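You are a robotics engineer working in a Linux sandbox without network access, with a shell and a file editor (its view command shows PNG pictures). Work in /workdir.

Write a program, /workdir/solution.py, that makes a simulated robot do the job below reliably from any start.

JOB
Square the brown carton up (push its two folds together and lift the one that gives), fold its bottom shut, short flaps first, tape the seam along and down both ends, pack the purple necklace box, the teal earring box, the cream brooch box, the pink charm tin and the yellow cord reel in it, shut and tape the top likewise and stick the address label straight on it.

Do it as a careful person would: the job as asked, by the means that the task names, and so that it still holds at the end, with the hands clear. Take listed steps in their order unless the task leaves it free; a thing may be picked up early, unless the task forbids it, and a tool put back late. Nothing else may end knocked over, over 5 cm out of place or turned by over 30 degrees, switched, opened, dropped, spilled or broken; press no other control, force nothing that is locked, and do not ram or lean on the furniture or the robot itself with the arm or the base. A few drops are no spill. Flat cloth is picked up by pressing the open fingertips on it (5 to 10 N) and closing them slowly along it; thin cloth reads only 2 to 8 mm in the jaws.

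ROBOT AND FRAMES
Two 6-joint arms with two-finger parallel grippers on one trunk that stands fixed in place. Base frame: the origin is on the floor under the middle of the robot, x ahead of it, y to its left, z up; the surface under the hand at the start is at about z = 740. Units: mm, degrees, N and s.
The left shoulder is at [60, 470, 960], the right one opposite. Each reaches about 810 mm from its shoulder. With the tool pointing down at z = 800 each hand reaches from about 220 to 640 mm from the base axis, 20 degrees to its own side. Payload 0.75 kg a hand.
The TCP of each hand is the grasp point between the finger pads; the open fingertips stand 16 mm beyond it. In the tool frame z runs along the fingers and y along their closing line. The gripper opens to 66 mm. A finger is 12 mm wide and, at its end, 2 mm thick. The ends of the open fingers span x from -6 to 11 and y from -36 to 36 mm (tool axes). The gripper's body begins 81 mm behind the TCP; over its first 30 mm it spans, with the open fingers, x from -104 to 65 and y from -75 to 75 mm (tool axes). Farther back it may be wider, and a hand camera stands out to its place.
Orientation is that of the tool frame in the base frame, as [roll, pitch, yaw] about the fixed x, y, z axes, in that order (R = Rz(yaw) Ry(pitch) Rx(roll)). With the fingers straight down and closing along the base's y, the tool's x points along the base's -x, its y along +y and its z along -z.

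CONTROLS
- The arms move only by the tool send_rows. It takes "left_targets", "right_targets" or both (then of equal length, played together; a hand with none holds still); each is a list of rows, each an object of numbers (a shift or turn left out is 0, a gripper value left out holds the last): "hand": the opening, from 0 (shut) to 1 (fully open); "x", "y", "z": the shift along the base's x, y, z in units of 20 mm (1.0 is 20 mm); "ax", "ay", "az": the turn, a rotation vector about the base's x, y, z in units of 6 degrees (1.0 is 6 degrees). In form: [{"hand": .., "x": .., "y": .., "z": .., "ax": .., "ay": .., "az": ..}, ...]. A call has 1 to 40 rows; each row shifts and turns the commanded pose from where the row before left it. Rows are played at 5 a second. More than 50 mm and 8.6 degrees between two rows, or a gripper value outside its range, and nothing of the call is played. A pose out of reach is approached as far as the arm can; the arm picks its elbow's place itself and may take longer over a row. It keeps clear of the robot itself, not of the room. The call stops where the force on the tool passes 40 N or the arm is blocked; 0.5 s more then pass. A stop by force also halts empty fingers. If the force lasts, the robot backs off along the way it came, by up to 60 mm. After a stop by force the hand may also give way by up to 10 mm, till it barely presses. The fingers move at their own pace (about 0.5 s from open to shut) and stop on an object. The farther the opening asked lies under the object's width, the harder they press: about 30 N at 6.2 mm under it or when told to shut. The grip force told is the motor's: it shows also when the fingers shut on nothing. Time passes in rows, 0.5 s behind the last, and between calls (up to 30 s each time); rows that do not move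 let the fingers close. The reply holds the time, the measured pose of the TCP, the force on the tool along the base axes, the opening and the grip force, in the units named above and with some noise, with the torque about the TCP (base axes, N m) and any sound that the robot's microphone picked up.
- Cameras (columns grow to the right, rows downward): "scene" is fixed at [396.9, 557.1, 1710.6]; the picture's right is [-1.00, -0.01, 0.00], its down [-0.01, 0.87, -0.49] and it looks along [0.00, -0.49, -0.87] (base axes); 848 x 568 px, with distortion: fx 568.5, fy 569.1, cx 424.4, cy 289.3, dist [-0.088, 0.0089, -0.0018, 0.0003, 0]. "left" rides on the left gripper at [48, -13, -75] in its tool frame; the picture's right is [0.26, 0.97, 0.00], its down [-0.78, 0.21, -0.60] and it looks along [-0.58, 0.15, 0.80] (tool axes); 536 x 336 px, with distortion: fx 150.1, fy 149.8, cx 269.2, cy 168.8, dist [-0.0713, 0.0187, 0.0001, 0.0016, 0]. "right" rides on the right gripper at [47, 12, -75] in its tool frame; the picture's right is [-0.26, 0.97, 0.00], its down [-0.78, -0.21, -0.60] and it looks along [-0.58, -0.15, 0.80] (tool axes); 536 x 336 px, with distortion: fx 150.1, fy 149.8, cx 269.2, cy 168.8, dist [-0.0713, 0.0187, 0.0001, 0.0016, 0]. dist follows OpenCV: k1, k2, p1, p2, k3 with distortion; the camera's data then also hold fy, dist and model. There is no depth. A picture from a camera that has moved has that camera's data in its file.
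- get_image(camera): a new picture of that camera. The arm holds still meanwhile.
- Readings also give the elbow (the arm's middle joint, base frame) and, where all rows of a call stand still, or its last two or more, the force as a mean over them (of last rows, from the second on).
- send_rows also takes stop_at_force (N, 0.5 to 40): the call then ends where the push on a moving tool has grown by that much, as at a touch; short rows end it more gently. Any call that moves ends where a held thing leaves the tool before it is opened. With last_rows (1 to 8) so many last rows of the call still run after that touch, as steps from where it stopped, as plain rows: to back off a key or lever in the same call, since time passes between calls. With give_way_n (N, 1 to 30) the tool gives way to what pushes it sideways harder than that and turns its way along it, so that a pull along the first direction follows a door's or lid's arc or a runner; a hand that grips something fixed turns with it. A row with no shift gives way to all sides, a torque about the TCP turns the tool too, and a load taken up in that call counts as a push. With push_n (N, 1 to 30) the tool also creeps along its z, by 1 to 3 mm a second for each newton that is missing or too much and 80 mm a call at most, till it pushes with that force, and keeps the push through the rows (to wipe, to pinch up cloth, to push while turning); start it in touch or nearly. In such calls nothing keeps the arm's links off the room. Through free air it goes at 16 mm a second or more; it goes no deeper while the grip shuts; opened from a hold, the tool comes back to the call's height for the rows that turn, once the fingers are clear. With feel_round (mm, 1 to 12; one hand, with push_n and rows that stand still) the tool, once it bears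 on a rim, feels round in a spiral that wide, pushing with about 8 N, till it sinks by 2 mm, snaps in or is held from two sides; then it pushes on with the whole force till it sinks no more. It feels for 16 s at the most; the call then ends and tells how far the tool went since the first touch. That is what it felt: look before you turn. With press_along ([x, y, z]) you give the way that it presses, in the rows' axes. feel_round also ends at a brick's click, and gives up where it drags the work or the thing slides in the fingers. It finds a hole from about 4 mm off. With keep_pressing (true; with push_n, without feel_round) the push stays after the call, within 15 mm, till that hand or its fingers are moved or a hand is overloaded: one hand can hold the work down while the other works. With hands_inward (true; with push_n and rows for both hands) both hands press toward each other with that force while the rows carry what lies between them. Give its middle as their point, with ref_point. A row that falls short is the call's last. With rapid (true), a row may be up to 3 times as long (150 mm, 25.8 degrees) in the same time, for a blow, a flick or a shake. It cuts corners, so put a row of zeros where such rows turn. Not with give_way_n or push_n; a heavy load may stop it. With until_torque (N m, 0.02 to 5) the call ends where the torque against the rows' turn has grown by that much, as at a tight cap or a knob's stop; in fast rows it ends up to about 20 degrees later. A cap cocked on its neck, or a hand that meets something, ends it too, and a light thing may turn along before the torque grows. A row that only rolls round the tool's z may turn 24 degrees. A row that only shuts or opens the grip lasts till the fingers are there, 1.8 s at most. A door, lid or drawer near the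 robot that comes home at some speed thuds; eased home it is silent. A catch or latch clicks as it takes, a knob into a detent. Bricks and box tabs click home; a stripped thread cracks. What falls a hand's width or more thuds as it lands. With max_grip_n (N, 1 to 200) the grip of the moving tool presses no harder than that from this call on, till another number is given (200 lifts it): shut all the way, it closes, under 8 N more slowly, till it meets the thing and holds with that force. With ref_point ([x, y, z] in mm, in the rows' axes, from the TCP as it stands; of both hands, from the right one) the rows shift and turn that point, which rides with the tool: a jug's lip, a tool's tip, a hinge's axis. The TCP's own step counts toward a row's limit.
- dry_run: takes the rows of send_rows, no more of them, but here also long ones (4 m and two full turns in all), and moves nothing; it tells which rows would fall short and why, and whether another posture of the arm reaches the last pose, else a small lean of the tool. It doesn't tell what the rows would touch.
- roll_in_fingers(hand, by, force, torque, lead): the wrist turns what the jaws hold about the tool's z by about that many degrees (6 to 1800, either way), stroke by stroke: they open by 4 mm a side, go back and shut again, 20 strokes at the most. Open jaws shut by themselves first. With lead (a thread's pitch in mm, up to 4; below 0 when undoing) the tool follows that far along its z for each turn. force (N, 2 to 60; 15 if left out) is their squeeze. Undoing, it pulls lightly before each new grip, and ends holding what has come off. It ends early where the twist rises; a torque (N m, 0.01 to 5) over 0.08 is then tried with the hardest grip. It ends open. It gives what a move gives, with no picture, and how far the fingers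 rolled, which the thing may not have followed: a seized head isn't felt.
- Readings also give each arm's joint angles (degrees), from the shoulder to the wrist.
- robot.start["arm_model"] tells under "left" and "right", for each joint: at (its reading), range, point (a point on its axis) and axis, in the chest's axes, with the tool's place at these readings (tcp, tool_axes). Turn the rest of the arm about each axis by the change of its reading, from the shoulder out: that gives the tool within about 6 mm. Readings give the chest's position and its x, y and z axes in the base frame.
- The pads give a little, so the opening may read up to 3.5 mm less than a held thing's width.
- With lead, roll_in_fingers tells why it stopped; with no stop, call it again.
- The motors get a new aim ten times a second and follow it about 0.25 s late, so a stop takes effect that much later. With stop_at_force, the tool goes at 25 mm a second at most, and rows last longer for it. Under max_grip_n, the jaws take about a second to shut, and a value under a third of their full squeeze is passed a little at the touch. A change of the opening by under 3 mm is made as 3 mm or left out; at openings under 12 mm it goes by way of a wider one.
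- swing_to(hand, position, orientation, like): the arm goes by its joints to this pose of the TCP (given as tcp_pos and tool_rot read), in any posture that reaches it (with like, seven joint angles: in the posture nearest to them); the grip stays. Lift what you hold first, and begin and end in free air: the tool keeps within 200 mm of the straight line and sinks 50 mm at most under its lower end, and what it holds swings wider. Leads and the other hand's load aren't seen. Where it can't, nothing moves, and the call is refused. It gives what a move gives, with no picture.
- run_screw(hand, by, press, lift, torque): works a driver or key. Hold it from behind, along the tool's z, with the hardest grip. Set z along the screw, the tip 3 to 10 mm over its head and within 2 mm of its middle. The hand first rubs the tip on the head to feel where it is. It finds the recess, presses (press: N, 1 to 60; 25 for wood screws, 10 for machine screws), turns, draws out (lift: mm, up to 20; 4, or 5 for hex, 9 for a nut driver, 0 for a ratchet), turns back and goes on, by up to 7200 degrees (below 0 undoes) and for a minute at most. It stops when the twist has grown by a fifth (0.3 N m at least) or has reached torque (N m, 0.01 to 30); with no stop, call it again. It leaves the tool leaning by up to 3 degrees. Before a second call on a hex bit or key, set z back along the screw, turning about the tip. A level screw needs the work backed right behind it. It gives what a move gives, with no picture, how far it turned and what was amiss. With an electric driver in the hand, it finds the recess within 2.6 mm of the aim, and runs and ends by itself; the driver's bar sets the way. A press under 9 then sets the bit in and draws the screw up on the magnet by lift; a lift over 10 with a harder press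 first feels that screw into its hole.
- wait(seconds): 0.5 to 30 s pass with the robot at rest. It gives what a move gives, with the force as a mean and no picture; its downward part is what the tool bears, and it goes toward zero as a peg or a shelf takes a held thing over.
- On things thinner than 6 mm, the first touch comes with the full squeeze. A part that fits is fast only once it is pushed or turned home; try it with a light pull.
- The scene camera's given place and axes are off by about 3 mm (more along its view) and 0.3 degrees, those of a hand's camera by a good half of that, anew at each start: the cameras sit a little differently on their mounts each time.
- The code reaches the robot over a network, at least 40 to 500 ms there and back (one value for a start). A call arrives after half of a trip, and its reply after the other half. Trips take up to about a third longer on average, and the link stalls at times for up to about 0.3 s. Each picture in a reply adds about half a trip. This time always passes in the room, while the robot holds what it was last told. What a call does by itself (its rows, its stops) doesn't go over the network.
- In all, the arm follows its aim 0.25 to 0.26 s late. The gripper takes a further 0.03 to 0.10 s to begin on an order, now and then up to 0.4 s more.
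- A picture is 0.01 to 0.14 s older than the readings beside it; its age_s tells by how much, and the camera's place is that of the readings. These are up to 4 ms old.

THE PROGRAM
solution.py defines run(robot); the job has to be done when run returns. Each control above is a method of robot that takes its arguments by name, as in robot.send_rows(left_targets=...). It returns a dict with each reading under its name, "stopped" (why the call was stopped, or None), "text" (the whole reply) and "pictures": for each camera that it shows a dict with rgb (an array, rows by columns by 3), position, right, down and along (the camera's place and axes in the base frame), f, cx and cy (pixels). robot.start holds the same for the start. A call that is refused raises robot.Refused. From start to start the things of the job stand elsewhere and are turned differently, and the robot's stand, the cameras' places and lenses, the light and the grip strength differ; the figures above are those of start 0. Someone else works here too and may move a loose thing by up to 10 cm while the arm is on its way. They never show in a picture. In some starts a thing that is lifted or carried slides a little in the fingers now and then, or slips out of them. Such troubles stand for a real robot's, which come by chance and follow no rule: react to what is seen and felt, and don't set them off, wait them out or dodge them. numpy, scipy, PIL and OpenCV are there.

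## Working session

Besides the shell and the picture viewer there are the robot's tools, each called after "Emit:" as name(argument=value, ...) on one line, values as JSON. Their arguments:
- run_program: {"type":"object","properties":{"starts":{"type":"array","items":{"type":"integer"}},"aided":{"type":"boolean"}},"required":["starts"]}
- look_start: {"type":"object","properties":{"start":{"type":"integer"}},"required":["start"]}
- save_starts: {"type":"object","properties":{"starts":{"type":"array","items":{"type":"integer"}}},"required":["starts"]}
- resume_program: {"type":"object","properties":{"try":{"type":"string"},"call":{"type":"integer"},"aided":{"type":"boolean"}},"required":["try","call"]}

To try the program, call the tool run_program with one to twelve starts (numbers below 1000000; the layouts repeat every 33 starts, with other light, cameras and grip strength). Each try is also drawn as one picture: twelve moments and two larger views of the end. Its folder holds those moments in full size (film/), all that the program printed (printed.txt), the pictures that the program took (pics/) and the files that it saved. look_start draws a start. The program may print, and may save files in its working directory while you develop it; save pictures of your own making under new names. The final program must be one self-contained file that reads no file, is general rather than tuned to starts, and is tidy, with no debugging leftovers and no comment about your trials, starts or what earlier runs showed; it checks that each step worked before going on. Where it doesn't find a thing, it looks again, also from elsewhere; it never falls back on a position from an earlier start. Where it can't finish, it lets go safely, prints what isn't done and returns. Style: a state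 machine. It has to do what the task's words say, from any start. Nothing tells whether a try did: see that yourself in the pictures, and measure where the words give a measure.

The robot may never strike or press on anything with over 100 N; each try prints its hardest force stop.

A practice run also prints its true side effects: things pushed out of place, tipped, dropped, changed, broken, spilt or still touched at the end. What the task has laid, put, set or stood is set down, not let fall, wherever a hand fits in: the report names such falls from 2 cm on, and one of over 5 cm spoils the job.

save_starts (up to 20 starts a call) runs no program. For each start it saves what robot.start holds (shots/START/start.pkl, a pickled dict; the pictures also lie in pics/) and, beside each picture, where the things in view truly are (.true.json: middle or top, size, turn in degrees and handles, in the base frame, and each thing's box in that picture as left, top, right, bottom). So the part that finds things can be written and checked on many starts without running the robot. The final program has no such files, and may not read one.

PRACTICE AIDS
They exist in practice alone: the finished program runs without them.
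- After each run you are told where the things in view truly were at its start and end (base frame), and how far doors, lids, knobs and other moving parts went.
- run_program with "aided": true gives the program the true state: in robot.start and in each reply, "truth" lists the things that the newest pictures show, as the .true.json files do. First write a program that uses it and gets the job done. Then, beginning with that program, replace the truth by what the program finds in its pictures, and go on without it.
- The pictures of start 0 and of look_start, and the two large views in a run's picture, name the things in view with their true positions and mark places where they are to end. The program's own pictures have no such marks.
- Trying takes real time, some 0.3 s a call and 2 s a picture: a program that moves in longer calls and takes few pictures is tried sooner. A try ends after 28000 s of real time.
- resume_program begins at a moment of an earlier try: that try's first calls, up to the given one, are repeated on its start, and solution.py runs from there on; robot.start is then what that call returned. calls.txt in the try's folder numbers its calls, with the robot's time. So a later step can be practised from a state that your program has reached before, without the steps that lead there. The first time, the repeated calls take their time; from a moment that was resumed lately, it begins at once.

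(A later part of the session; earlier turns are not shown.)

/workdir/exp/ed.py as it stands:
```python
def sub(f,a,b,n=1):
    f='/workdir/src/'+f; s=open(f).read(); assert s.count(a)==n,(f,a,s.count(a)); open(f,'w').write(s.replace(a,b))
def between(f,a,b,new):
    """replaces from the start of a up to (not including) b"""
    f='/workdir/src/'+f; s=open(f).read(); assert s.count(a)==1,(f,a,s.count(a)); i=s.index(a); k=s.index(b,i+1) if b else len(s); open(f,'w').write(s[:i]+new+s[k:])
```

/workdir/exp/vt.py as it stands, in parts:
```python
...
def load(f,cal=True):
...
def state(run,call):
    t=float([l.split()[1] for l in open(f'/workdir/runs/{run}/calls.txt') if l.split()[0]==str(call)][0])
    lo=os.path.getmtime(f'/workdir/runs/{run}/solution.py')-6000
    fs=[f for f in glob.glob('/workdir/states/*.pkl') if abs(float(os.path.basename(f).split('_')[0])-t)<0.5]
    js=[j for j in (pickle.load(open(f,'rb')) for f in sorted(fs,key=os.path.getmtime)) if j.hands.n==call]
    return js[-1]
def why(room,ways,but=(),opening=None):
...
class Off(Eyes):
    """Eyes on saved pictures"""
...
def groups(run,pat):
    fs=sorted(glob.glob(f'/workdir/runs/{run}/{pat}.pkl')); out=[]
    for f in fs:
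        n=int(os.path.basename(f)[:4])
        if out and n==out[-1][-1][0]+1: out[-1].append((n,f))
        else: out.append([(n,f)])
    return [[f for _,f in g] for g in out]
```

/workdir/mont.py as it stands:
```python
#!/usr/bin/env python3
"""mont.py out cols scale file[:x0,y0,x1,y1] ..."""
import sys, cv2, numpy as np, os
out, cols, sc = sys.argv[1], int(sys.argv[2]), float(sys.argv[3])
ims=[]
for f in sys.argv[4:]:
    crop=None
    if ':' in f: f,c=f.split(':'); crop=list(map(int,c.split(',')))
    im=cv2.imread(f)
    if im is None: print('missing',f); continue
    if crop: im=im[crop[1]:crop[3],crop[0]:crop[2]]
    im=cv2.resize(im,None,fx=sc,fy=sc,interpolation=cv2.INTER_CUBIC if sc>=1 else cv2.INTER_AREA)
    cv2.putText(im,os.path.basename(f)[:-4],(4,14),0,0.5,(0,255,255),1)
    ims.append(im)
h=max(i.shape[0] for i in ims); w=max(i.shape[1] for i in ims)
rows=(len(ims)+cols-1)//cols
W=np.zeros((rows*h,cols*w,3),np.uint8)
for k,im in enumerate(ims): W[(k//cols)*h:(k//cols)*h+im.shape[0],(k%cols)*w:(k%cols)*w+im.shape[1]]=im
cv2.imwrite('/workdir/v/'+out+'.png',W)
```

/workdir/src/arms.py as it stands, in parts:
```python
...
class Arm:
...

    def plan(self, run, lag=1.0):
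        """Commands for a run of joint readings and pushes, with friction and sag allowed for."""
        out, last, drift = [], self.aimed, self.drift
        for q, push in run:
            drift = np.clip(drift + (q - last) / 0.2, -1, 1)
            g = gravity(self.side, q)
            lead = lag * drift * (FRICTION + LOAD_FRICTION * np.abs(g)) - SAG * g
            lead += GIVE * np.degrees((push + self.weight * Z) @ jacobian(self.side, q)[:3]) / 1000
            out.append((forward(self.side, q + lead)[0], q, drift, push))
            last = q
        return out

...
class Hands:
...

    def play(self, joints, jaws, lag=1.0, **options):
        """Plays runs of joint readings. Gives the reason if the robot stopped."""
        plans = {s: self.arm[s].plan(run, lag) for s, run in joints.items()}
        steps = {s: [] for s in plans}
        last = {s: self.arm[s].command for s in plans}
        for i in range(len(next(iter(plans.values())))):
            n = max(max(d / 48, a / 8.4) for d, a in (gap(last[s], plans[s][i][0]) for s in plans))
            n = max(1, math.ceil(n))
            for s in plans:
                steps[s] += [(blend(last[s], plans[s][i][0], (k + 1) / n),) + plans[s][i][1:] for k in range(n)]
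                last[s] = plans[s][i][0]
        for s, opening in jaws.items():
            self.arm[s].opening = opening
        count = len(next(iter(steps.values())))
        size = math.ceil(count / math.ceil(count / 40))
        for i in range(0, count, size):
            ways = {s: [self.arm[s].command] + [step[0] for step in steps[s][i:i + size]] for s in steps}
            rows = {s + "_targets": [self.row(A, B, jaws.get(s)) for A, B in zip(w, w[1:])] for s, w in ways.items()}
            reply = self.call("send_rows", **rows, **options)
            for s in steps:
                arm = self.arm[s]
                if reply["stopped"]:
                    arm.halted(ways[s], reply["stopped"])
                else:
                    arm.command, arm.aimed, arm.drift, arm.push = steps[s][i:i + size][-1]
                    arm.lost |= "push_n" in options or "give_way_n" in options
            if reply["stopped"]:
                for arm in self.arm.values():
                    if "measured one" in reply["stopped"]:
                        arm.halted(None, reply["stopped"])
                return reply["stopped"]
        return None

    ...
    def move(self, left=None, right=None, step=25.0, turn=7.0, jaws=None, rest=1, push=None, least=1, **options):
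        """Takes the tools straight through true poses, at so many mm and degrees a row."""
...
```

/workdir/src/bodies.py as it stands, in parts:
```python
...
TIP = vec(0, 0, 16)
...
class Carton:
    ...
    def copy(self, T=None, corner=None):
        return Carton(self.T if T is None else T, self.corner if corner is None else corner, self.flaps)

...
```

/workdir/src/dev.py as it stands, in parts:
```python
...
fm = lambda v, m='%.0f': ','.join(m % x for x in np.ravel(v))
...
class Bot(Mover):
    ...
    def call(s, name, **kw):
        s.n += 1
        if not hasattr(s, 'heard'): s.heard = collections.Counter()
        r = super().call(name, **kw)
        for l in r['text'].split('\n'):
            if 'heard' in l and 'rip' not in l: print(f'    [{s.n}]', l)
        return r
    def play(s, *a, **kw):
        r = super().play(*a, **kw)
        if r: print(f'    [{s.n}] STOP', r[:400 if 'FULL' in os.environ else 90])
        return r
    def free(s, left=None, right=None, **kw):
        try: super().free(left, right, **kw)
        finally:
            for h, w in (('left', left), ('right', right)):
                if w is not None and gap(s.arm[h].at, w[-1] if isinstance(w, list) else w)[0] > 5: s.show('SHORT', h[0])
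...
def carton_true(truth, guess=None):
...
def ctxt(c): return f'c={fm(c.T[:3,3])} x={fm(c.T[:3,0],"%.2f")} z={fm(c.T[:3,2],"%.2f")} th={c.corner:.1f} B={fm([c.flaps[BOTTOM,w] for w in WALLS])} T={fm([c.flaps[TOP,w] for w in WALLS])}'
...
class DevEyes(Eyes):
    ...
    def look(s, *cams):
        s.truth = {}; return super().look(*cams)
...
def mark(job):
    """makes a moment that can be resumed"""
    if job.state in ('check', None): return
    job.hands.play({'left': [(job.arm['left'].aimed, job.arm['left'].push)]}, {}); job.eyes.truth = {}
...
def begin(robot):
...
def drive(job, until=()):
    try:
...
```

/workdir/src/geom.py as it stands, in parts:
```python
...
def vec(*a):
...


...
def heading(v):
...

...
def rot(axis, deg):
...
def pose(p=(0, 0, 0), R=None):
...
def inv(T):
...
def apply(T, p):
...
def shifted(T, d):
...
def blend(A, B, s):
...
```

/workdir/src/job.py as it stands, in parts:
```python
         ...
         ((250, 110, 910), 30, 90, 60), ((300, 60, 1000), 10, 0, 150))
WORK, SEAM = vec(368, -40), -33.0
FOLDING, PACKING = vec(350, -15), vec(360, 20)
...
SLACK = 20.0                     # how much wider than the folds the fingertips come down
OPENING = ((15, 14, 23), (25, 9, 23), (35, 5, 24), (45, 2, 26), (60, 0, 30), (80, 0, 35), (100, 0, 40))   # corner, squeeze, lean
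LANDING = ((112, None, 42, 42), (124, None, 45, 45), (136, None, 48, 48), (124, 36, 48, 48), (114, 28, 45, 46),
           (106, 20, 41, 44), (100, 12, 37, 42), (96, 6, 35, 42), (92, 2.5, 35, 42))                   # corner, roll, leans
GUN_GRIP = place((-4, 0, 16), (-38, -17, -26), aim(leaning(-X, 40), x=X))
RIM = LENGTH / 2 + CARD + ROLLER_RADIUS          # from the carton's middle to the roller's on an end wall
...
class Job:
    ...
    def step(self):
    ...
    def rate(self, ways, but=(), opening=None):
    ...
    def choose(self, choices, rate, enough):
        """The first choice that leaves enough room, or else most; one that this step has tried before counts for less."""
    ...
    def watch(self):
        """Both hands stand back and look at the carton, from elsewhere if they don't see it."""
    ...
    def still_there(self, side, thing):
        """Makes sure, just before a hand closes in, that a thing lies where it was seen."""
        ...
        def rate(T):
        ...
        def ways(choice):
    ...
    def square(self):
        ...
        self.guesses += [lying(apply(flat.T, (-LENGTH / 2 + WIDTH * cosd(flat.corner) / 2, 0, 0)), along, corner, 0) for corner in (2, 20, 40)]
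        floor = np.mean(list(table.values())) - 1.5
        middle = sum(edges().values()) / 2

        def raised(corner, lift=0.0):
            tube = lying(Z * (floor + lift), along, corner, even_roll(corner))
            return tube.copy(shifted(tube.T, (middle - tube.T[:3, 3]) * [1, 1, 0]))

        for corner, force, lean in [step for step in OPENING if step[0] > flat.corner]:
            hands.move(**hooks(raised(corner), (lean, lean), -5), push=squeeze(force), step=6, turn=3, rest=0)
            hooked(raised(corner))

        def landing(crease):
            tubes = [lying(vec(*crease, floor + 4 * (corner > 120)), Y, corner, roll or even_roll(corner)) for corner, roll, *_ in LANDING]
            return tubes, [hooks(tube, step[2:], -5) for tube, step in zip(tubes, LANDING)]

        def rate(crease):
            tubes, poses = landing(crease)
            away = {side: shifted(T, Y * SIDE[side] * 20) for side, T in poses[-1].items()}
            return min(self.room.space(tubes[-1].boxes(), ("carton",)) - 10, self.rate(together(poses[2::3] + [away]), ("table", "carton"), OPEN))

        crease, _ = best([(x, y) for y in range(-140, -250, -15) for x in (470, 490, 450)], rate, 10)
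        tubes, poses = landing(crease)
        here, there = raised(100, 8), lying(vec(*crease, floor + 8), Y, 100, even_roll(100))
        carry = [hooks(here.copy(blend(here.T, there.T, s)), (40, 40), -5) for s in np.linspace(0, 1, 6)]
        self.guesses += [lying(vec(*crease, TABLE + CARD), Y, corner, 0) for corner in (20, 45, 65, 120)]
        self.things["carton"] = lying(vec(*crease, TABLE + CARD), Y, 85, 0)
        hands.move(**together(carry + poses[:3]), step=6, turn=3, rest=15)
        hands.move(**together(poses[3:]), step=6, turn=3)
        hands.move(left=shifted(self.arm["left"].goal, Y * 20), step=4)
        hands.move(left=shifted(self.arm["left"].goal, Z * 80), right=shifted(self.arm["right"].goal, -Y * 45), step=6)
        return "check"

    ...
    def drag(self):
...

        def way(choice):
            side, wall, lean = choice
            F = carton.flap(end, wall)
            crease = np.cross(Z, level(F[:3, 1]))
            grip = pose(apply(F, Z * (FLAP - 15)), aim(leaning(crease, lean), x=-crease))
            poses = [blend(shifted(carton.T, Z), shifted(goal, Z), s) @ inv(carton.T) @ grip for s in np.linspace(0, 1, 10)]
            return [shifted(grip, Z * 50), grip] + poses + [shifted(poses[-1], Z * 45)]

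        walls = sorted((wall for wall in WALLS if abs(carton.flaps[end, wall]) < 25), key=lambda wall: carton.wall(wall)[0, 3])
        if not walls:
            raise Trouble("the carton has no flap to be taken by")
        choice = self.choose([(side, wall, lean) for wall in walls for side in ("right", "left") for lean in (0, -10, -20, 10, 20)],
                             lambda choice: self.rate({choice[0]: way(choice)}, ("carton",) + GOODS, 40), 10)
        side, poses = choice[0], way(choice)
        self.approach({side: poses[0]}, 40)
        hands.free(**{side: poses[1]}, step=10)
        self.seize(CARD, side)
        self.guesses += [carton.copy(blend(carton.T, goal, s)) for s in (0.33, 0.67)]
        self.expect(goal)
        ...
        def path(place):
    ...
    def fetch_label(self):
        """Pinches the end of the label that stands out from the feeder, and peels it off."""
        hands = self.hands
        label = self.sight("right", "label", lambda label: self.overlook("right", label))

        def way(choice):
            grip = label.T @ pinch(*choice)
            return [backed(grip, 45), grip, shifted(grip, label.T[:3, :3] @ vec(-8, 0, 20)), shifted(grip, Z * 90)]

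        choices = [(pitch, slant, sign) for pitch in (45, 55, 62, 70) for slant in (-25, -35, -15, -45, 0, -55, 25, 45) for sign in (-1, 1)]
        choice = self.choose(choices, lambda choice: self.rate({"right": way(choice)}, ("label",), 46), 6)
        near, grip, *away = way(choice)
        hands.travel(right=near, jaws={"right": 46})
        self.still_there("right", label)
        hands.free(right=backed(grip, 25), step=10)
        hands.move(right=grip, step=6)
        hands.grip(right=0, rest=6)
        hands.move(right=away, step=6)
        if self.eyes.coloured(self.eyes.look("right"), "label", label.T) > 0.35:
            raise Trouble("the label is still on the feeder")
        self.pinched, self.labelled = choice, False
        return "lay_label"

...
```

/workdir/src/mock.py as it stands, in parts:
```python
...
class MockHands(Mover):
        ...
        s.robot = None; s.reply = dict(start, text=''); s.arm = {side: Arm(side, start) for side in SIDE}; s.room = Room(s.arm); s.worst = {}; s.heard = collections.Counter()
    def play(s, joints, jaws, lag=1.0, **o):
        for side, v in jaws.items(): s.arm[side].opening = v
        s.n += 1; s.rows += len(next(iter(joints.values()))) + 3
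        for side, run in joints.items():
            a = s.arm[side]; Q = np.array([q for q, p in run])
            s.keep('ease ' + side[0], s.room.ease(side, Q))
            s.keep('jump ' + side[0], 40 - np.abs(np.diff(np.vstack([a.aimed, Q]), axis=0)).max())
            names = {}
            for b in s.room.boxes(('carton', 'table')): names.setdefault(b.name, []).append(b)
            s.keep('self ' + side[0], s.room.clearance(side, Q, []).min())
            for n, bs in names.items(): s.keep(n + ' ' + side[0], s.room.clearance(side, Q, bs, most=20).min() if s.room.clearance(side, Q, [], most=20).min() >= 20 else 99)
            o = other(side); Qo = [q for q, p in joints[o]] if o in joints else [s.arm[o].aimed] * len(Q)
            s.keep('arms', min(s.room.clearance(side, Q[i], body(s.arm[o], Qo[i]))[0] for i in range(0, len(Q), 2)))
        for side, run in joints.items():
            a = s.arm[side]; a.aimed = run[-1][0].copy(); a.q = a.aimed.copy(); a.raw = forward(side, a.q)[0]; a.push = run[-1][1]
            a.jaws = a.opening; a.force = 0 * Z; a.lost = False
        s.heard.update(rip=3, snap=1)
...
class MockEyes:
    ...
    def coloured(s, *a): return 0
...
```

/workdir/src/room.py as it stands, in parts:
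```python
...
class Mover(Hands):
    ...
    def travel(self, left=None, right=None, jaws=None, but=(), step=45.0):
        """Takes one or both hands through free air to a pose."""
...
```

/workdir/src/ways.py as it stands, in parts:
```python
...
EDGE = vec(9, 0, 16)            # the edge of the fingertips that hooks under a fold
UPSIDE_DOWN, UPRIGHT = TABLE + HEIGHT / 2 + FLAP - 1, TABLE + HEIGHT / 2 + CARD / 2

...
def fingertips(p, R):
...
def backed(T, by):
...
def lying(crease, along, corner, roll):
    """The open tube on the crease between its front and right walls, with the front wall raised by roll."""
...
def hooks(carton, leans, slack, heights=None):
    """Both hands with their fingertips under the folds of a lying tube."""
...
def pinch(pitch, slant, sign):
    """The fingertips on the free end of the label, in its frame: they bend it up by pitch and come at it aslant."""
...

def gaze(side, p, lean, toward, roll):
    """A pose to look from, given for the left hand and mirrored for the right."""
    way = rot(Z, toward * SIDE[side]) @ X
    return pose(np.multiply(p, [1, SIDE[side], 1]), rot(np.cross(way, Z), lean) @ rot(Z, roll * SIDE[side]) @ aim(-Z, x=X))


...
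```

View /workdir/v/m.png

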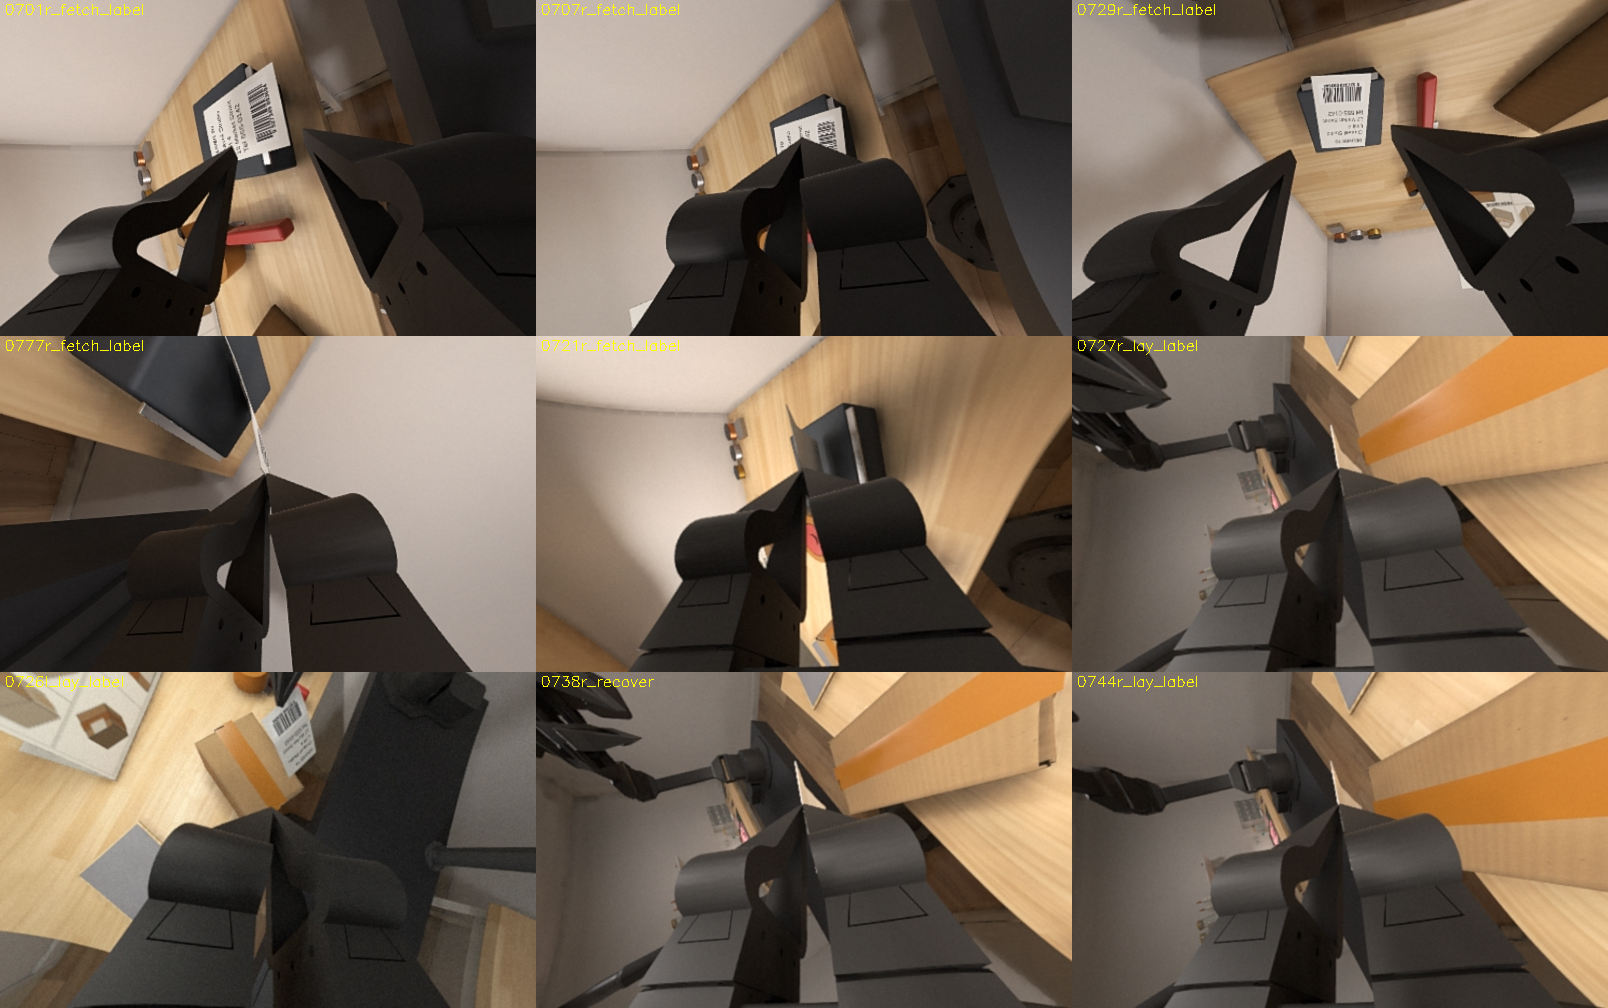

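```bash
cd /workdir; python3 mont.py m 3 0.9 runs/093_start8/0743l*.png runs/093_start8/0772l*.png runs/093_start8/0773r*.png runs/093_start8/0779l*.png runs/093_start8/0780r*.png; cd exp; cat > m5.py <<'E'
from vt import *
run='093_start8'
for g in groups(run,'07[2-8]*'):
    vs=[load(f) for f in g]; o=Off(vs); c=o.things['carton']
    t=carton_true(o.truth,c.copy(inv(o.G)@c.T)); L=o.truth.get('address label',{}); a=o.arm['right']
    print(vs[-1].name,ctxt(t),L.get('centre'),L.get('foot_top_z'),fm(apply(inv(o.G)@a.at,TIP)),a.jaws,fm(a.q))
E
python3 m5.py; sed -n 744,766p ../runs/093_start8/calls.txt | tr '\n' ';'
```

```text
0721r_fetch_label c=362,-32,792 x=0.82,-0.58,-0.00 z=0.00,0.00,1.00 th=87.5 B=90,96,90,96 T=90,94,90,95 [433.0, -461.0, 867.0] [821.0, 914.0] 405,-464,906 0.3 17,-10,148,-92,29,4
0727r_lay_label c=380,29,792 x=0.86,-0.52,-0.00 z=0.00,-0.00,1.00 th=87.5 B=90,96,90,96 T=90,94,90,95 [322.0, 0.0, 938.0] [889.0, 986.0] 354,-5,975 0.0 39,29,80,58,69,153
0738r_recover c=380,29,792 x=0.86,-0.52,-0.00 z=0.00,-0.00,1.00 th=87.5 B=90,96,90,96 T=90,94,90,95 [334.0, -31.0, 1001.0] [952.0, 1049.0] 367,-36,1038 0.0 35,24,75,56,77,159
0744r_lay_label c=380,29,792 x=0.86,-0.52,-0.00 z=0.00,-0.00,1.00 th=87.5 B=90,96,90,96 T=90,94,90,95 [337.0, 57.0, 938.0] [889.0, 986.0] 370,55,975 0.0 43,42,55,55,75,162
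0773r_recover c=420,-33,833 x=0.83,-0.50,0.25 z=-0.26,0.05,0.96 th=87.5 B=90,96,90,96 T=90,94,90,95 [407.0, -25.0, 886.0] [868.0, 904.0] 450,-39,905 16.3 30,53,49,54,87,150
0780r_check c=365,-178,1005 x=0.32,-0.42,0.85 z=-0.94,-0.05,0.33 th=87.5 B=90,96,90,96 T=90,94,90,94 [311.0, -175.0, 1023.0] [964.0, 1083.0] 329,-187,1072 1.7 30,-14,110,36,60,119
0785r_check c=375,-228,1025 x=0.32,-0.42,0.85 z=-0.94,-0.06,0.33 th=87.5 B=90,96,90,96 T=90,94,90,94 [322.0, -225.0, 1043.0] [984.0, 1103.0] 339,-237,1092 1.7 20,-16,109,38,69,113
0789l_check c=435,-229,984 x=0.32,-0.42,0.85 z=-0.94,-0.06,0.33 th=87.5 B=90,96,90,96 T=90,93,90,94 [381.0, -226.0, 1003.0] [943.0, 1062.0] 399,-239,1052 2.0 16,-5,105,41,65,104
744 1469.0 s get_image;745 1476.1 s send_rows;746 1478.0 s send_rows;747 1479.4 s send_rows;748 1480.9 s send_rows;749 1482.3 s send_rows;750 1483.8 s send_rows;751 1484.8 s send_rows;752 1485.8 s send_rows;753 1487.3 s send_rows;754 1488.5 s send_rows;755 1489.8 s send_rows;756 1495.5 s send_rows;757 1496.9 s send_rows;758 1498.0 s send_rows;759 1499.0 s send_rows;760 1500.3 s send_rows;761 1502.0 s send_rows;762 1503.6 s send_rows;763 1508.5 s send_rows;764 1509.3 s send_rows;765 1510.7 s send_rows;766 1512.6 s send_rows;
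```

View /workdir/v/m.png

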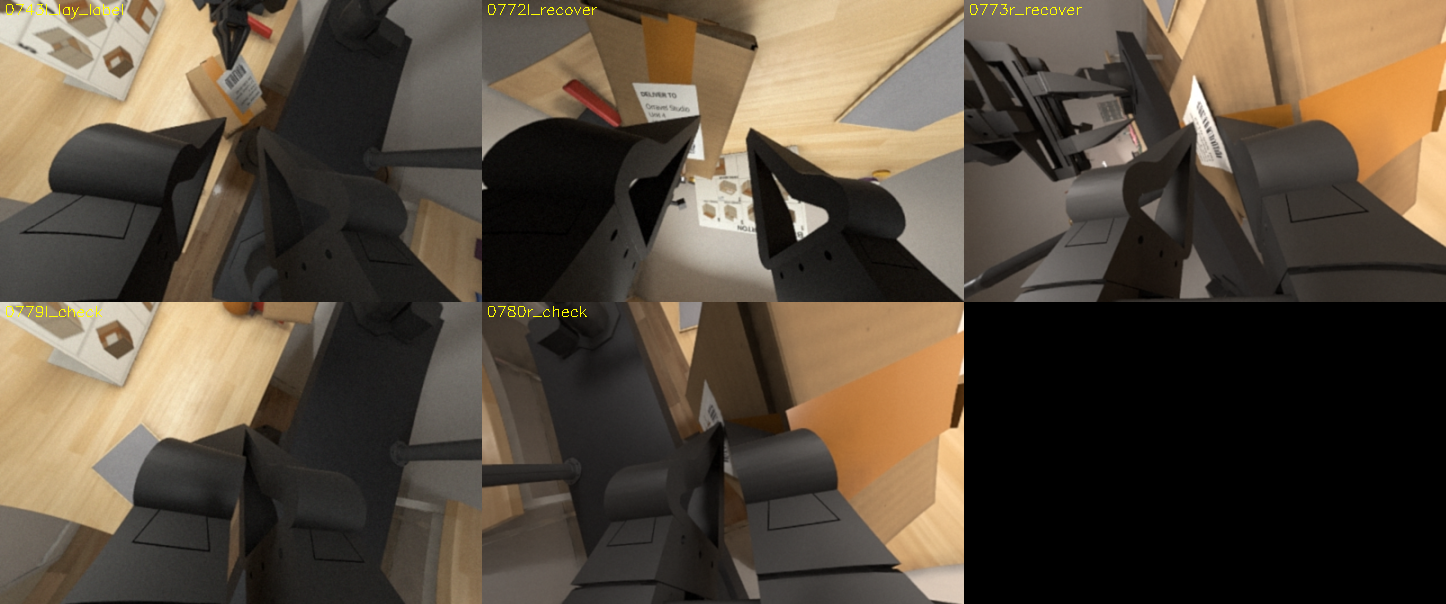

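```bash
cd /workdir/src; cat ../exp/ed.py; cat > /tmp/e1.py <<'E'
from ed import *
sub('job.py','WORK, SEAM = vec(368, -40), -33.0','WORK, SEAM = vec(368, -60), -34.0')
between('job.py','OPENING = (','GUN_GRIP','''OPENING = ((15, 14, 23, 0), (25, 9, 23, 0), (35, 5, 26, 1), (45, 2, 30, 2), (60, 0, 37, 4), (80, 0, 44, 7),
           (100, 0, 47, 9))                                                                             # corner, squeeze, lean, lift
LANDING = ((112, None, 48, 48), (124, None, 48, 48), (136, None, 48, 48), (124, 36, 48, 48), (114, 28, 45, 46),
           (106, 20, 41, 44), (100, 12, 37, 42), (96, 6, 35, 42), (92, 2.5, 35, 42))                   # corner, roll, leans
''')
sub('job.py','''        for corner, force, lean in [step for step in OPENING if step[0] > flat.corner]:
            hands.move(**hooks(raised(corner), (lean, lean), -5)''','''        for corner, force, lean, lift in [step for step in OPENING if step[0] > flat.corner]:
            hands.move(**hooks(raised(corner, lift), (lean, lean), -5)''')
sub('job.py','floor + 4 * (corner > 120))','floor + 6 * (corner > 110))')
sub('job.py','raised(100, 8), lying(vec(*crease, floor + 8)','raised(100, 9), lying(vec(*crease, floor + 9)')
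sub('job.py','blend(here.T, there.T, s)), (40, 40), -5)','blend(here.T, there.T, s)), (47, 47), -5)')
E
PYTHONPATH=../exp python3 /tmp/e1.py; sed -n 14,22p job.py; cd ../exp; cat > m6.py <<'E'
from vt import *
for n in (6,2,5,10,3,9):
    j=state('093_start6',693); 
    th=pickle.load(open(f'/workdir/layouts/{n}.pkl','rb'))
    for k in ('label','feeder','gun'): j.things[k]=th[k]
    label=j.things['label']; print(n,fm(label.T[:3,3]),round(heading(label.T[:3,0])))
    for p in (35,45,55,62,70):
        row=[]
        for s in (-55,-45,-35,-25,0,25,45):
            g=label.T@pinch(p,s,-1); w=[backed(g,45),g,shifted(g,Z*90)]; y=why(j.room,{'right':w},('label',),46)
            k=min(y,key=lambda k:-99 if k.startswith('reach') else y[k][0]); row.append('%4s%4d'%(k[:4],-99 if k.startswith('reach') else y[k][0]))
        print(p,*row,sep=' |')
E
python3 m6.py
```

```text
def sub(f,a,b,n=1):
    f='/workdir/src/'+f; s=open(f).read(); assert s.count(a)==n,(f,a,s.count(a)); open(f,'w').write(s.replace(a,b))
def between(f,a,b,new):
    """replaces from the start of a up to (not including) b"""
    f='/workdir/src/'+f; s=open(f).read(); assert s.count(a)==1,(f,a,s.count(a)); i=s.index(a); k=s.index(b,i+1) if b else len(s); open(f,'w').write(s[:i]+new+s[k:])
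SLACK = 20.0                     # how much wider than the folds the fingertips come down
OPENING = ((15, 14, 23, 0), (25, 9, 23, 0), (35, 5, 26, 1), (45, 2, 30, 2), (60, 0, 37, 4), (80, 0, 44, 7),
           (100, 0, 47, 9))                                                                             # corner, squeeze, lean, lift
LANDING = ((112, None, 48, 48), (124, None, 48, 48), (136, None, 48, 48), (124, 36, 48, 48), (114, 28, 45, 46),
           (106, 20, 41, 44), (100, 12, 37, 42), (96, 6, 35, 42), (92, 2.5, 35, 42))                   # corner, roll, leans
GUN_GRIP = place((-4, 0, 16), (-38, -17, -26), aim(leaning(-X, 40), x=X))
RIM = LENGTH / 2 + CARD + ROLLER_RADIUS          # from the carton's middle to the roller's on an end wall
FAR_SLANT, NEAR_SLANT = 205.0, 124.0
UNKNOWN = [block((235, 700), (-700, 540), (TABLE, 835)), block((0, 400), (-330, 250), (-100, 0), pose((665, 0, TABLE), rot(Y, -50)))]
6 319,-459,815 -6
35 |plat -17 |plat -19 |plat -19 |plat -21 |reac -99 |self -47 |self -35
45 |plat  -6 |plat  -9 |plat -10 |plat -11 |reac -99 |reac -99 |self -18
55 |plat   3 |plat   4 |plat   3 |plat   2 |self -17 |self -17 |reac -99
62 |feed   9 |feed   9 |plat  10 |plat  10 |self  -5 |self  -4 |plat  -4
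70 |feed   6 |feed   6 |feed   7 |feed   7 |feed   9 |feed   5 |reac -99
2 340,-496,815 -2
35 |plat -12 |plat -14 |plat -14 |plat -15 |reac -99 |self -26 |wall -32
45 |plat   0 |plat  -1 |plat  -2 |plat  -1 |reac -99 |self  -4 |wall -33
55 |gun   11 |feed  12 |feed  12 |plat  12 |ease   2 |ease   2 |reac -99
62 |feed   9 |feed   9 |feed  10 |feed  10 |ease  -3 |reac -99 |reac -99
70 |feed   6 |feed   6 |feed   7 |feed   7 |ease   8 |ease   4 |reac -99
5 340,-512,815 25
35 |plat -40 |reac -99 |reac -99 |reac -99 |self -24 |wall -61 |wall-116
45 |plat -29 |self -37 |reac -99 |reac -99 |self -12 |wall -52 |wall-108
55 |plat -22 |self -18 |self -33 |self -33 |reac -99 |wall -39 |wall-100
62 |plat -16 |plat  -5 |self  -4 |self  -5 |reac -99 |reac -99 |reac -99
70 |plat  -9 |plat   0 |plat   6 |feed   7 |ease   4 |reac -99 |reac -99
10 362,-458,815 0
35 |plat   0 |plat  -7 |plat  -7 |plat  -6 |reac -99 |plat  -6 |plat  -6
45 |plat  11 |plat  11 |plat  11 |plat  11 |reac -99 |reac -99 |wall  -1
55 |feed  12 |feed  12 |feed  12 |feed  13 |ease   1 |ease   1 |reac -99
62 |feed   9 |feed   9 |feed  10 |feed  10 |ease  -4 |reac -99 |reac -99
70 |feed   6 |feed   6 |feed   7 |feed   7 |ease   8 |feed   5 |reac -99
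3 371,-423,815 -29Traceback (most recent call last):
  File "/workdir/exp/m6.py", line 11, in <module>
    k=min(y,key=lambda k:-99 if k.startswith('reach') else y[k][0]); row.append('%4s%4d'%(k[:4],-99 if k.startswith('reach') else y[k][0]))
ValueError: min() iterable argument is empty
```

```bash
cd /workdir/src; cat > /tmp/e2.py <<'E'
from ed import *
sub('arms.py','def play(self, joints, jaws, lag=1.0, **options):\n        """Plays runs of joint readings. Gives the reason if the robot stopped."""\n        plans = {s: self.arm[s].plan(run, lag)','def play(self, joints, jaws, in_step=False, **options):\n        """Plays runs of joint readings, with the jaws set at once or in step with them. Gives the reason if the robot stopped."""\n        plans = {s: self.arm[s].plan(run)')
sub('arms.py','def plan(self, run, lag=1.0):','def plan(self, run):')
sub('arms.py','lead = lag * drift','lead = drift')
sub('arms.py','''        for s, opening in jaws.items():
            self.arm[s].opening = opening
        count = len(next(iter(steps.values())))
''','''        count = len(next(iter(steps.values())))
        openings = {s: [None] * count for s in steps}
        for s, opening in jaws.items():
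            openings[s] = np.linspace(self.arm[s].opening if in_step else opening, opening, count + 1)[1:]
            self.arm[s].opening = opening
''')
sub('arms.py','rows = {s + "_targets": [self.row(A, B, jaws.get(s)) for A, B in zip(w, w[1:])] for s, w in ways.items()}','rows = {s + "_targets": list(map(self.row, way, way[1:], openings[s][i:])) for s, way in ways.items()}')
sub('arms.py','''                    arm.lost |= "push_n" in options or "give_way_n" in options
''','')
sub('ways.py','''def gaze(''','''def scooping(pitch, slant, sign, bend, out=0.0):
    """The open hand with its lower finger under the label's free end, which it has bent up so far."""
    end = vec(-39, 0, 0) + rot(Y, bend) @ X * -18
    return fingertips(end + rot(Y, pitch) @ vec(17, -0.4 * slant, SCOOP / 2 - out), pinch(pitch, slant, sign)[:3, :3])


def gaze(''')
sub('ways.py','UPSIDE_DOWN, UPRIGHT','SCOOP = 50.0                    # how far open the jaws come at the label\nUPSIDE_DOWN, UPRIGHT')
between('job.py','''        def way(choice):
            grip = label.T @ pinch(*choice)''','        if self.eyes.coloured(self.eyes.look("right"), "label"','''        def way(choice):
            under = label.T @ scooping(*choice, 0, 7)
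            grip = label.T @ scooping(*choice, choice[0], SCOOP / 2)
            return ([backed(under, 45), under] + [label.T @ scooping(*choice, bend) for bend in np.linspace(0, choice[0], 4)]
                    + [grip, shifted(grip, label.T[:3, :3] @ vec(-8, 0, 20)), shifted(grip, Z * 90)])

        choices = [(pitch, slant, sign) for pitch in (45, 50, 55, 62, 70) for slant in (-25, -35, -15, -45, 0, -55, 25, 45) for sign in (-1, 1)]
        choice = self.choose(choices, lambda choice: self.rate({"right": way(choice)[3:] + way(choice)[:1]}, ("label", "feeder"), SCOOP), 6)
        near, *scoop, grip, peeled, up = way(choice)
        hands.travel(right=near, jaws={"right": SCOOP})
        self.still_there("right", label)
        hands.free(right=backed(scoop[0], 25), step=10)
        hands.move(right=scoop[0], step=6)
        hands.move(right=scoop[1:], step=3)
        hands.move(right=grip, jaws={"right": 0}, step=2.5, rest=0, in_step=True)
        hands.grip(right=0)
        hands.move(right=[peeled, up], step=6)
''')
E
PYTHONPATH=../exp python3 /tmp/e2.py; sed -i 's/def play(s, joints, jaws, lag=1.0, \*\*o)/def play(s, joints, jaws, **o)/' mock.py; cd ..; cat > solution.py <<'E'
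import sys; sys.path[:0]=['/workdir/src','/workdir/exp']
from dev import *
def lab(j,tag):
    j.eyes.look('scene','left','right'); t=j.eyes.truth.get('address label'); a=j.arm['right']
    if t: c=apply(j.eyes.G,t['centre']); print(tag,j.hands.n,'t=%.0f'%j.hands.reply['t'],'label in feeder frame',fm(apply(inv(j.things['label'].T),c)),'from tip',fm(apply(inv(a.at),c)-TIP),t['foot_top_z'],'j',a.jaws)
def run(robot):
    j=begin(robot); drive(j,('check',)); j.watch(); j.state='fetch_label'; mark(j)
    drive(j,('lay_label','recover')); lab(j,'fetched')
    if j.state!='lay_label': return
    _,slant,sign=j.pinched
    place=pose((380,-30,844),rot(Z,145))
    j.hands.travel(right=place@shifted(pinch(40,slant,sign),vec(60,0,120)),step=25,but=('label',)); lab(j,'carried'); mark(j)
    n=int(os.getcwd().split('start')[-1])
    for k in range({6:0,2:2,5:4,10:0}[n]): j.hands.call('wait',seconds=30); print(j.arm['right'].jaws)
    j.hands.grip(right=16,rest=5); lab(j,'opened')
E
```

```text
(no output)
```

Emit:
run_program(starts=[6,2,5], aided=true)

```text
start 6: the program ran to its end; ended at 152 s after 68 calls; force stops 0; side effects: none; picture: runs/096_start6/film.png
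truly, at the start (base frame, mm): brown carton middle [457.0, 46.0, 742.0], turned -125.0 degrees; purple necklace box middle [540.0, 352.0, 765.0], turned -87.0 degrees; brown carton inside top [420.0, 71.0, 818.0], turned -125.0 degrees; teal earring box middle [436.0, 389.0, 767.0], turned -87.0 degrees; cream brooch box middle [446.0, 296.0, 766.0], turned -87.0 degrees; pink charm tin middle [337.0, 379.0, 768.0], turned -84.0 degrees; yellow cord reel middle [346.0, 285.0, 769.0], turned -84.0 degrees; address label middle [314.0, -462.0, 815.0], turned -95.0 degrees; brown carton back bottom flap middle [298.0, -26.0, 751.0], turned to 0.0 degrees (shut 90.0, open 0.0); brown carton right bottom flap middle [281.0, -57.0, 744.0], turned to -0.0 degrees (shut 90.0, open 0.0); brown carton back wall middle [370.0, -77.0, 751.0], turned to 178.0 degrees (shut 90.0, open 0.0); grey project board middle [436.0, 341.0, 745.0], turned -84.0 degrees; brown carton back top flap middle [443.0, -128.0, 751.0], turned to 0.0 degrees (shut 90.0, open 0.0); brown carton front bottom flap middle [384.0, 97.0, 742.0], turned to 0.0 degrees (shut 90.0, open 0.0); brown carton left bottom flap middle [407.0, 123.0, 748.0], turned to 0.0 degrees (shut 90.0, open 0.0); brown carton left wall middle [477.0, 74.0, 748.0], turned to 2.0 degrees (shut 90.0, open 0.0)
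truly, at the end (base frame, mm): brown carton middle [457.0, 46.0, 742.0], turned -125.0 degrees; purple necklace box middle [540.0, 352.0, 765.0], turned -87.0 degrees; brown carton inside top [420.0, 71.0, 818.0], turned -125.0 degrees; teal earring box middle [436.0, 389.0, 767.0], turned -87.0 degrees; cream brooch box middle [446.0, 296.0, 766.0], turned -87.0 degrees; pink charm tin middle [337.0, 379.0, 768.0], turned -84.0 degrees; yellow cord reel middle [346.0, 285.0, 769.0], turned -84.0 degrees; address label middle [328.0, -463.0, 815.0], turned -97.0 degrees; label feeder middle [340.0, -464.0, 777.0], turned -95.0 degrees; red tape gun middle [459.0, -289.0, 769.0], turned 8.0 degrees; brown carton left bottom flap middle [407.0, 123.0, 748.0], turned to 0.0 degrees (shut 90.0, open 0.0); brown carton front bottom flap middle [384.0, 97.0, 742.0], turned to 0.0 degrees (shut 90.0, open 0.0); grey project board middle [436.0, 341.0, 745.0], turned -84.0 degrees; brown carton left wall middle [477.0, 74.0, 748.0], turned to 2.0 degrees (shut 90.0, open 0.0); brown carton back top flap middle [443.0, -128.0, 751.0], turned to 0.0 degrees (shut 90.0, open 0.0); brown carton back bottom flap middle [298.0, -26.0, 751.0], turned to 0.0 degrees (shut 90.0, open 0.0)
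truly, parts that move: brown carton back bottom flap turns from 90 (shut) to 0 (open) degrees: 0 at the start, 0 to 0 on the way, 0 at the end; brown carton right bottom flap turns from 90 (shut) to 0 (open) degrees: -0 at the start, -0 to -0 on the way, -0 at the end; brown carton back wall turns from 90 (shut) to 0 (open) degrees: 178 at the start, 178 to 178 on the way, 178 at the end; brown carton back top flap turns from 90 (shut) to 0 (open) degrees: 0 at the start, 0 to 0 on the way, 0 at the end; brown carton front bottom flap turns from 90 (shut) to 0 (open) degrees: 0 at the start, 0 to 0 on the way, 0 at the end; brown carton left bottom flap turns from 90 (shut) to 0 (open) degrees: 0 at the start, 0 to 0 on the way, 0 at the end; brown carton left wall turns from 90 (shut) to 0 (open) degrees: 2 at the start, 2 to 2 on the way, 2 at the end; brown carton front top flap turns from 90 (shut) to 0 (open) degrees: 0 at the start, 0 to 0 on the way, 0 at the end
    [43] easel 676.2,-8.2 -7.44 0.25
    [43] weak board 0.069
    [43] stand 0.8,0.3,-0.4
grip [25.6, 25.7]
G 1.8,-0.9,0.4 errors 2,0 0,-0 -0,-1 -1,-1 -0,-0 -0,3 -0,1 2,0
    [48] c=418,-13,747 yaw=55 th=2 fl=0,0,0,0 off=1/0 0.26 
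[49] t=121 fetch_label
    [53] chose 48 6
    [63] STOP stopped in row 3 (right hand): the held thing left the tool; the commanded pose is now the
fetch_label: stopped in row 3 (right hand): the held thing left the tool; the commanded pose is now the measured one
[64] t=149 recover
fetched 68 t=150 label in feeder frame 17,-1,0 from tip -6,-49,38 [815.0, 816.0] j 0.0

start 2: the program ran to its end; ended at 213 s after 84 calls; force stops 0; side effects: order label is still touched; picture: runs/096_start2/film.png
truly, at the start (base frame, mm): brown carton middle [468.0, 55.0, 742.0], turned -91.0 degrees; purple necklace box middle [375.0, 452.0, 765.0], turned 1.0 degrees; brown carton inside top [423.0, 57.0, 818.0], turned -91.0 degrees; teal earring box middle [335.0, 348.0, 767.0], turned 1.0 degrees; cream brooch box middle [429.0, 355.0, 766.0], turned 1.0 degrees; pink charm tin middle [342.0, 249.0, 768.0], turned 4.0 degrees; yellow cord reel middle [436.0, 256.0, 769.0], turned 4.0 degrees; address label middle [331.0, -503.0, 815.0], turned -92.0 degrees; brown carton back bottom flap middle [375.0, -92.0, 751.0], turned to 0.0 degrees (shut 90.0, open 0.0); grey project board middle [383.0, 347.0, 745.0], turned 4.0 degrees; brown carton back wall middle [464.0, -94.0, 751.0], turned to 178.0 degrees (shut 90.0, open 0.0); brown carton front bottom flap middle [379.0, 58.0, 742.0], turned to 0.0 degrees (shut 90.0, open 0.0); brown carton left bottom flap middle [384.0, 93.0, 748.0], turned to 0.0 degrees (shut 90.0, open 0.0); brown carton left wall middle [469.0, 91.0, 748.0], turned to 2.0 degrees (shut 90.0, open 0.0); brown carton back top flap middle [553.0, -97.0, 751.0], turned to 0.0 degrees (shut 90.0, open 0.0); brown carton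 front top flap middle [557.0, 53.0, 742.0], turned to 0.0 degrees (shut 90.0, open 0.0)
truly, at the end (base frame, mm): brown carton middle [468.0, 55.0, 742.0], turned -91.0 degrees; purple necklace box middle [375.0, 452.0, 765.0], turned 1.0 degrees; brown carton inside top [423.0, 57.0, 818.0], turned -91.0 degrees; teal earring box middle [335.0, 348.0, 767.0], turned 1.0 degrees; cream brooch box middle [429.0, 355.0, 766.0], turned 1.0 degrees; pink charm tin middle [342.0, 249.0, 768.0], turned 4.0 degrees; yellow cord reel middle [436.0, 256.0, 769.0], turned 4.0 degrees; address label middle [372.0, -47.0, 912.0], turned 13.0 degrees; brown carton back bottom flap middle [375.0, -92.0, 751.0], turned to 0.0 degrees (shut 90.0, open 0.0); brown carton back wall middle [464.0, -94.0, 751.0], turned to 178.0 degrees (shut 90.0, open 0.0); brown carton front bottom flap middle [379.0, 58.0, 742.0], turned to 0.0 degrees (shut 90.0, open 0.0); brown carton left bottom flap middle [384.0, 93.0, 748.0], turned to 0.0 degrees (shut 90.0, open 0.0); brown carton left wall middle [469.0, 91.0, 748.0], turned to 2.0 degrees (shut 90.0, open 0.0); brown carton back top flap middle [553.0, -97.0, 751.0], turned to 0.0 degrees (shut 90.0, open 0.0); brown carton front top flap middle [557.0, 53.0, 742.0], turned to 0.0 degrees (shut 90.0, open 0.0); grey project board middle [383.0, 347.0, 745.0], turned 4.0 degrees
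truly, parts that move: brown carton back bottom flap turns from 90 (shut) to 0 (open) degrees: 0 at the start, 0 to 0 on the way, 0 at the end; brown carton back wall turns from 90 (shut) to 0 (open) degrees: 178 at the start, 178 to 178 on the way, 178 at the end; brown carton front bottom flap turns from 90 (shut) to 0 (open) degrees: 0 at the start, 0 to 0 on the way, 0 at the end; brown carton left bottom flap turns from 90 (shut) to 0 (open) degrees: 0 at the start, 0 to 0 on the way, 0 at the end; brown carton left wall turns from 90 (shut) to 0 (open) degrees: 2 at the start, 2 to 2 on the way, 2 at the end; brown carton back top flap turns from 90 (shut) to 0 (open) degrees: 0 at the start, 0 to 0 on the way, 0 at the end; brown carton front top flap turns from 90 (shut) to 0 (open) degrees: 0 at the start, 0 to 0 on the way, 0 at the end; brown carton left top flap turns from 90 (shut) to 0 (open) degrees: 0 at the start, 0 to 0 on the way, 0 at the end
    [43] easel 715.9,-49.8 -18.84 0.21
    [43] stand -1.7,0.3,-0.1
grip [22.0, 23.3]
G -0.0,0.1,1.0 errors 0,-0 -0,1 -1,0 0,-1 -0,-1 -0,1 0,-0 1,1
    [48] c=465,-10,748 yaw=89 th=3 fl=0,0,0,0 off=3/1 0.22 
[49] t=110 fetch_label
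    [53] chose 18 6
    [66] coloured 0.01
[67] t=138 lay_label
fetched 71 t=139 label in feeder frame -19,-0,55 from tip -13,5,41 [821.0, 919.0] j 0.3
carried 76 t=148 label in feeder frame -5,495,115 from tip -11,8,45 [887.0, 974.0] j 0.3
[77] t=149 lay_label
0.3
0.3
opened 84 t=213 label in feeder frame 27,456,98 from tip -9,51,15 [854.0, 972.0] j 16.1

start 5: the program ran to its end; ended at 307 s after 86 calls; force stops 0; side effects: order label is still touched; picture: runs/096_start5/film.png
truly, at the start (base frame, mm): brown carton middle [493.0, 100.0, 742.0], turned -93.0 degrees; purple necklace box middle [685.0, 334.0, 765.0], turned -109.0 degrees; brown carton inside top [448.0, 103.0, 818.0], turned -93.0 degrees; teal earring box middle [603.0, 408.0, 767.0], turned -110.0 degrees; cream brooch box middle [576.0, 318.0, 766.0], turned -109.0 degrees; pink charm tin middle [507.0, 437.0, 768.0], turned -107.0 degrees; yellow cord reel middle [480.0, 347.0, 769.0], turned -107.0 degrees; address label middle [342.0, -514.0, 815.0], turned -65.0 degrees; brown carton left bottom flap middle [410.0, 140.0, 748.0], turned to 0.0 degrees (shut 90.0, open 0.0); brown carton front bottom flap middle [404.0, 105.0, 742.0], turned to 0.0 degrees (shut 90.0, open 0.0); brown carton left wall middle [495.0, 136.0, 748.0], turned to 2.0 degrees (shut 90.0, open 0.0); grey project board middle [584.0, 364.0, 745.0], turned -107.0 degrees; brown carton back bottom flap middle [396.0, -44.0, 751.0], turned to 0.0 degrees (shut 90.0, open 0.0); brown carton left top flap middle [579.0, 131.0, 748.0], turned to 0.0 degrees (shut 90.0, open 0.0); brown carton back wall middle [485.0, -49.0, 751.0], turned to 178.0 degrees (shut 90.0, open 0.0); brown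 carton front top flap middle [581.0, 96.0, 742.0], turned to 0.0 degrees (shut 90.0, open 0.0)
truly, at the end (base frame, mm): purple necklace box middle [685.0, 334.0, 765.0], turned -109.0 degrees; brown carton inside top [448.0, 103.0, 818.0], turned -93.0 degrees; teal earring box middle [603.0, 408.0, 767.0], turned -110.0 degrees; cream brooch box middle [576.0, 318.0, 766.0], turned -109.0 degrees; pink charm tin middle [507.0, 437.0, 768.0], turned -107.0 degrees; yellow cord reel middle [480.0, 347.0, 769.0], turned -107.0 degrees; address label middle [378.0, -19.0, 921.0], turned 55.0 degrees; brown carton back bottom flap middle [396.0, -44.0, 751.0], turned to 0.0 degrees (shut 90.0, open 0.0); brown carton back wall middle [485.0, -49.0, 751.0], turned to 178.0 degrees (shut 90.0, open 0.0); brown carton front bottom flap middle [404.0, 105.0, 742.0], turned to 0.0 degrees (shut 90.0, open 0.0); brown carton left bottom flap middle [410.0, 140.0, 748.0], turned to 0.0 degrees (shut 90.0, open 0.0); brown carton back top flap middle [574.0, -54.0, 751.0], turned to 0.0 degrees (shut 90.0, open 0.0); brown carton left wall middle [495.0, 136.0, 748.0], turned to 2.0 degrees (shut 90.0, open 0.0); brown carton front top flap middle [581.0, 96.0, 742.0], turned to 0.0 degrees (shut 90.0, open 0.0); brown carton left top flap middle [579.0, 131.0, 748.0], turned to 0.0 degrees (shut 90.0, open 0.0); grey project board middle [584.0, 364.0, 745.0], turned -107.0 degrees
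truly, parts that move: brown carton left bottom flap turns from 90 (shut) to 0 (open) degrees: 0 at the start, 0 to 0 on the way, 0 at the end; brown carton front bottom flap turns from 90 (shut) to 0 (open) degrees: 0 at the start, 0 to 0 on the way, 0 at the end; brown carton left wall turns from 90 (shut) to 0 (open) degrees: 2 at the start, 2 to 2 on the way, 2 at the end; brown carton back bottom flap turns from 90 (shut) to 0 (open) degrees: 0 at the start, 0 to 0 on the way, 0 at the end; brown carton left top flap turns from 90 (shut) to 0 (open) degrees: 0 at the start, 0 to 0 on the way, 0 at the end; brown carton back wall turns from 90 (shut) to 0 (open) degrees: 178 at the start, 178 to 178 on the way, 178 at the end; brown carton front top flap turns from 90 (shut) to 0 (open) degrees: 0 at the start, 0 to 0 on the way, 0 at the end; brown carton back top flap turns from 90 (shut) to 0 (open) degrees: 0 at the start, 0 to 0 on the way, 0 at the end
    [43] easel 715.0,-9.2 -8.01 0.24
    [43] stand -1.4,-0.0,-0.3
grip [26.3, 25.8]
G -3.4,0.6,0.2 errors 0,-0 -1,0 -0,0 0,1 -0,-1 -0,0 -0,-1 1,0
    [48] c=486,28,747 yaw=87 th=3 fl=0,0,0,0 off=1/0 0.22 
[49] t=130 fetch_label
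    [53] chose 25 6
    [66] coloured 0.15
[67] t=164 lay_label
fetched 71 t=165 label in feeder frame -19,0,59 from tip 2,-6,36 [826.0, 922.0] j 0.0
carried 76 t=175 label in feeder frame 230,457,120 from tip -4,-9,35 [893.0, 978.0] j 0.0
[77] t=178 lay_label
0.0
0.0
0.0
0.0
opened 86 t=305 label in feeder frame 245,432,106 from tip -5,-38,22 [863.0, 980.0] j 16.1
```

```bash
cd /workdir; python3 mont.py m 3 1 runs/096_start2/0076r*.png runs/096_start2/0084r*.png runs/096_start2/0083l*.png runs/096_start5/0076r*.png runs/096_start5/0086r*.png runs/096_start6/0057r*.png
```

```text
(no output)
```

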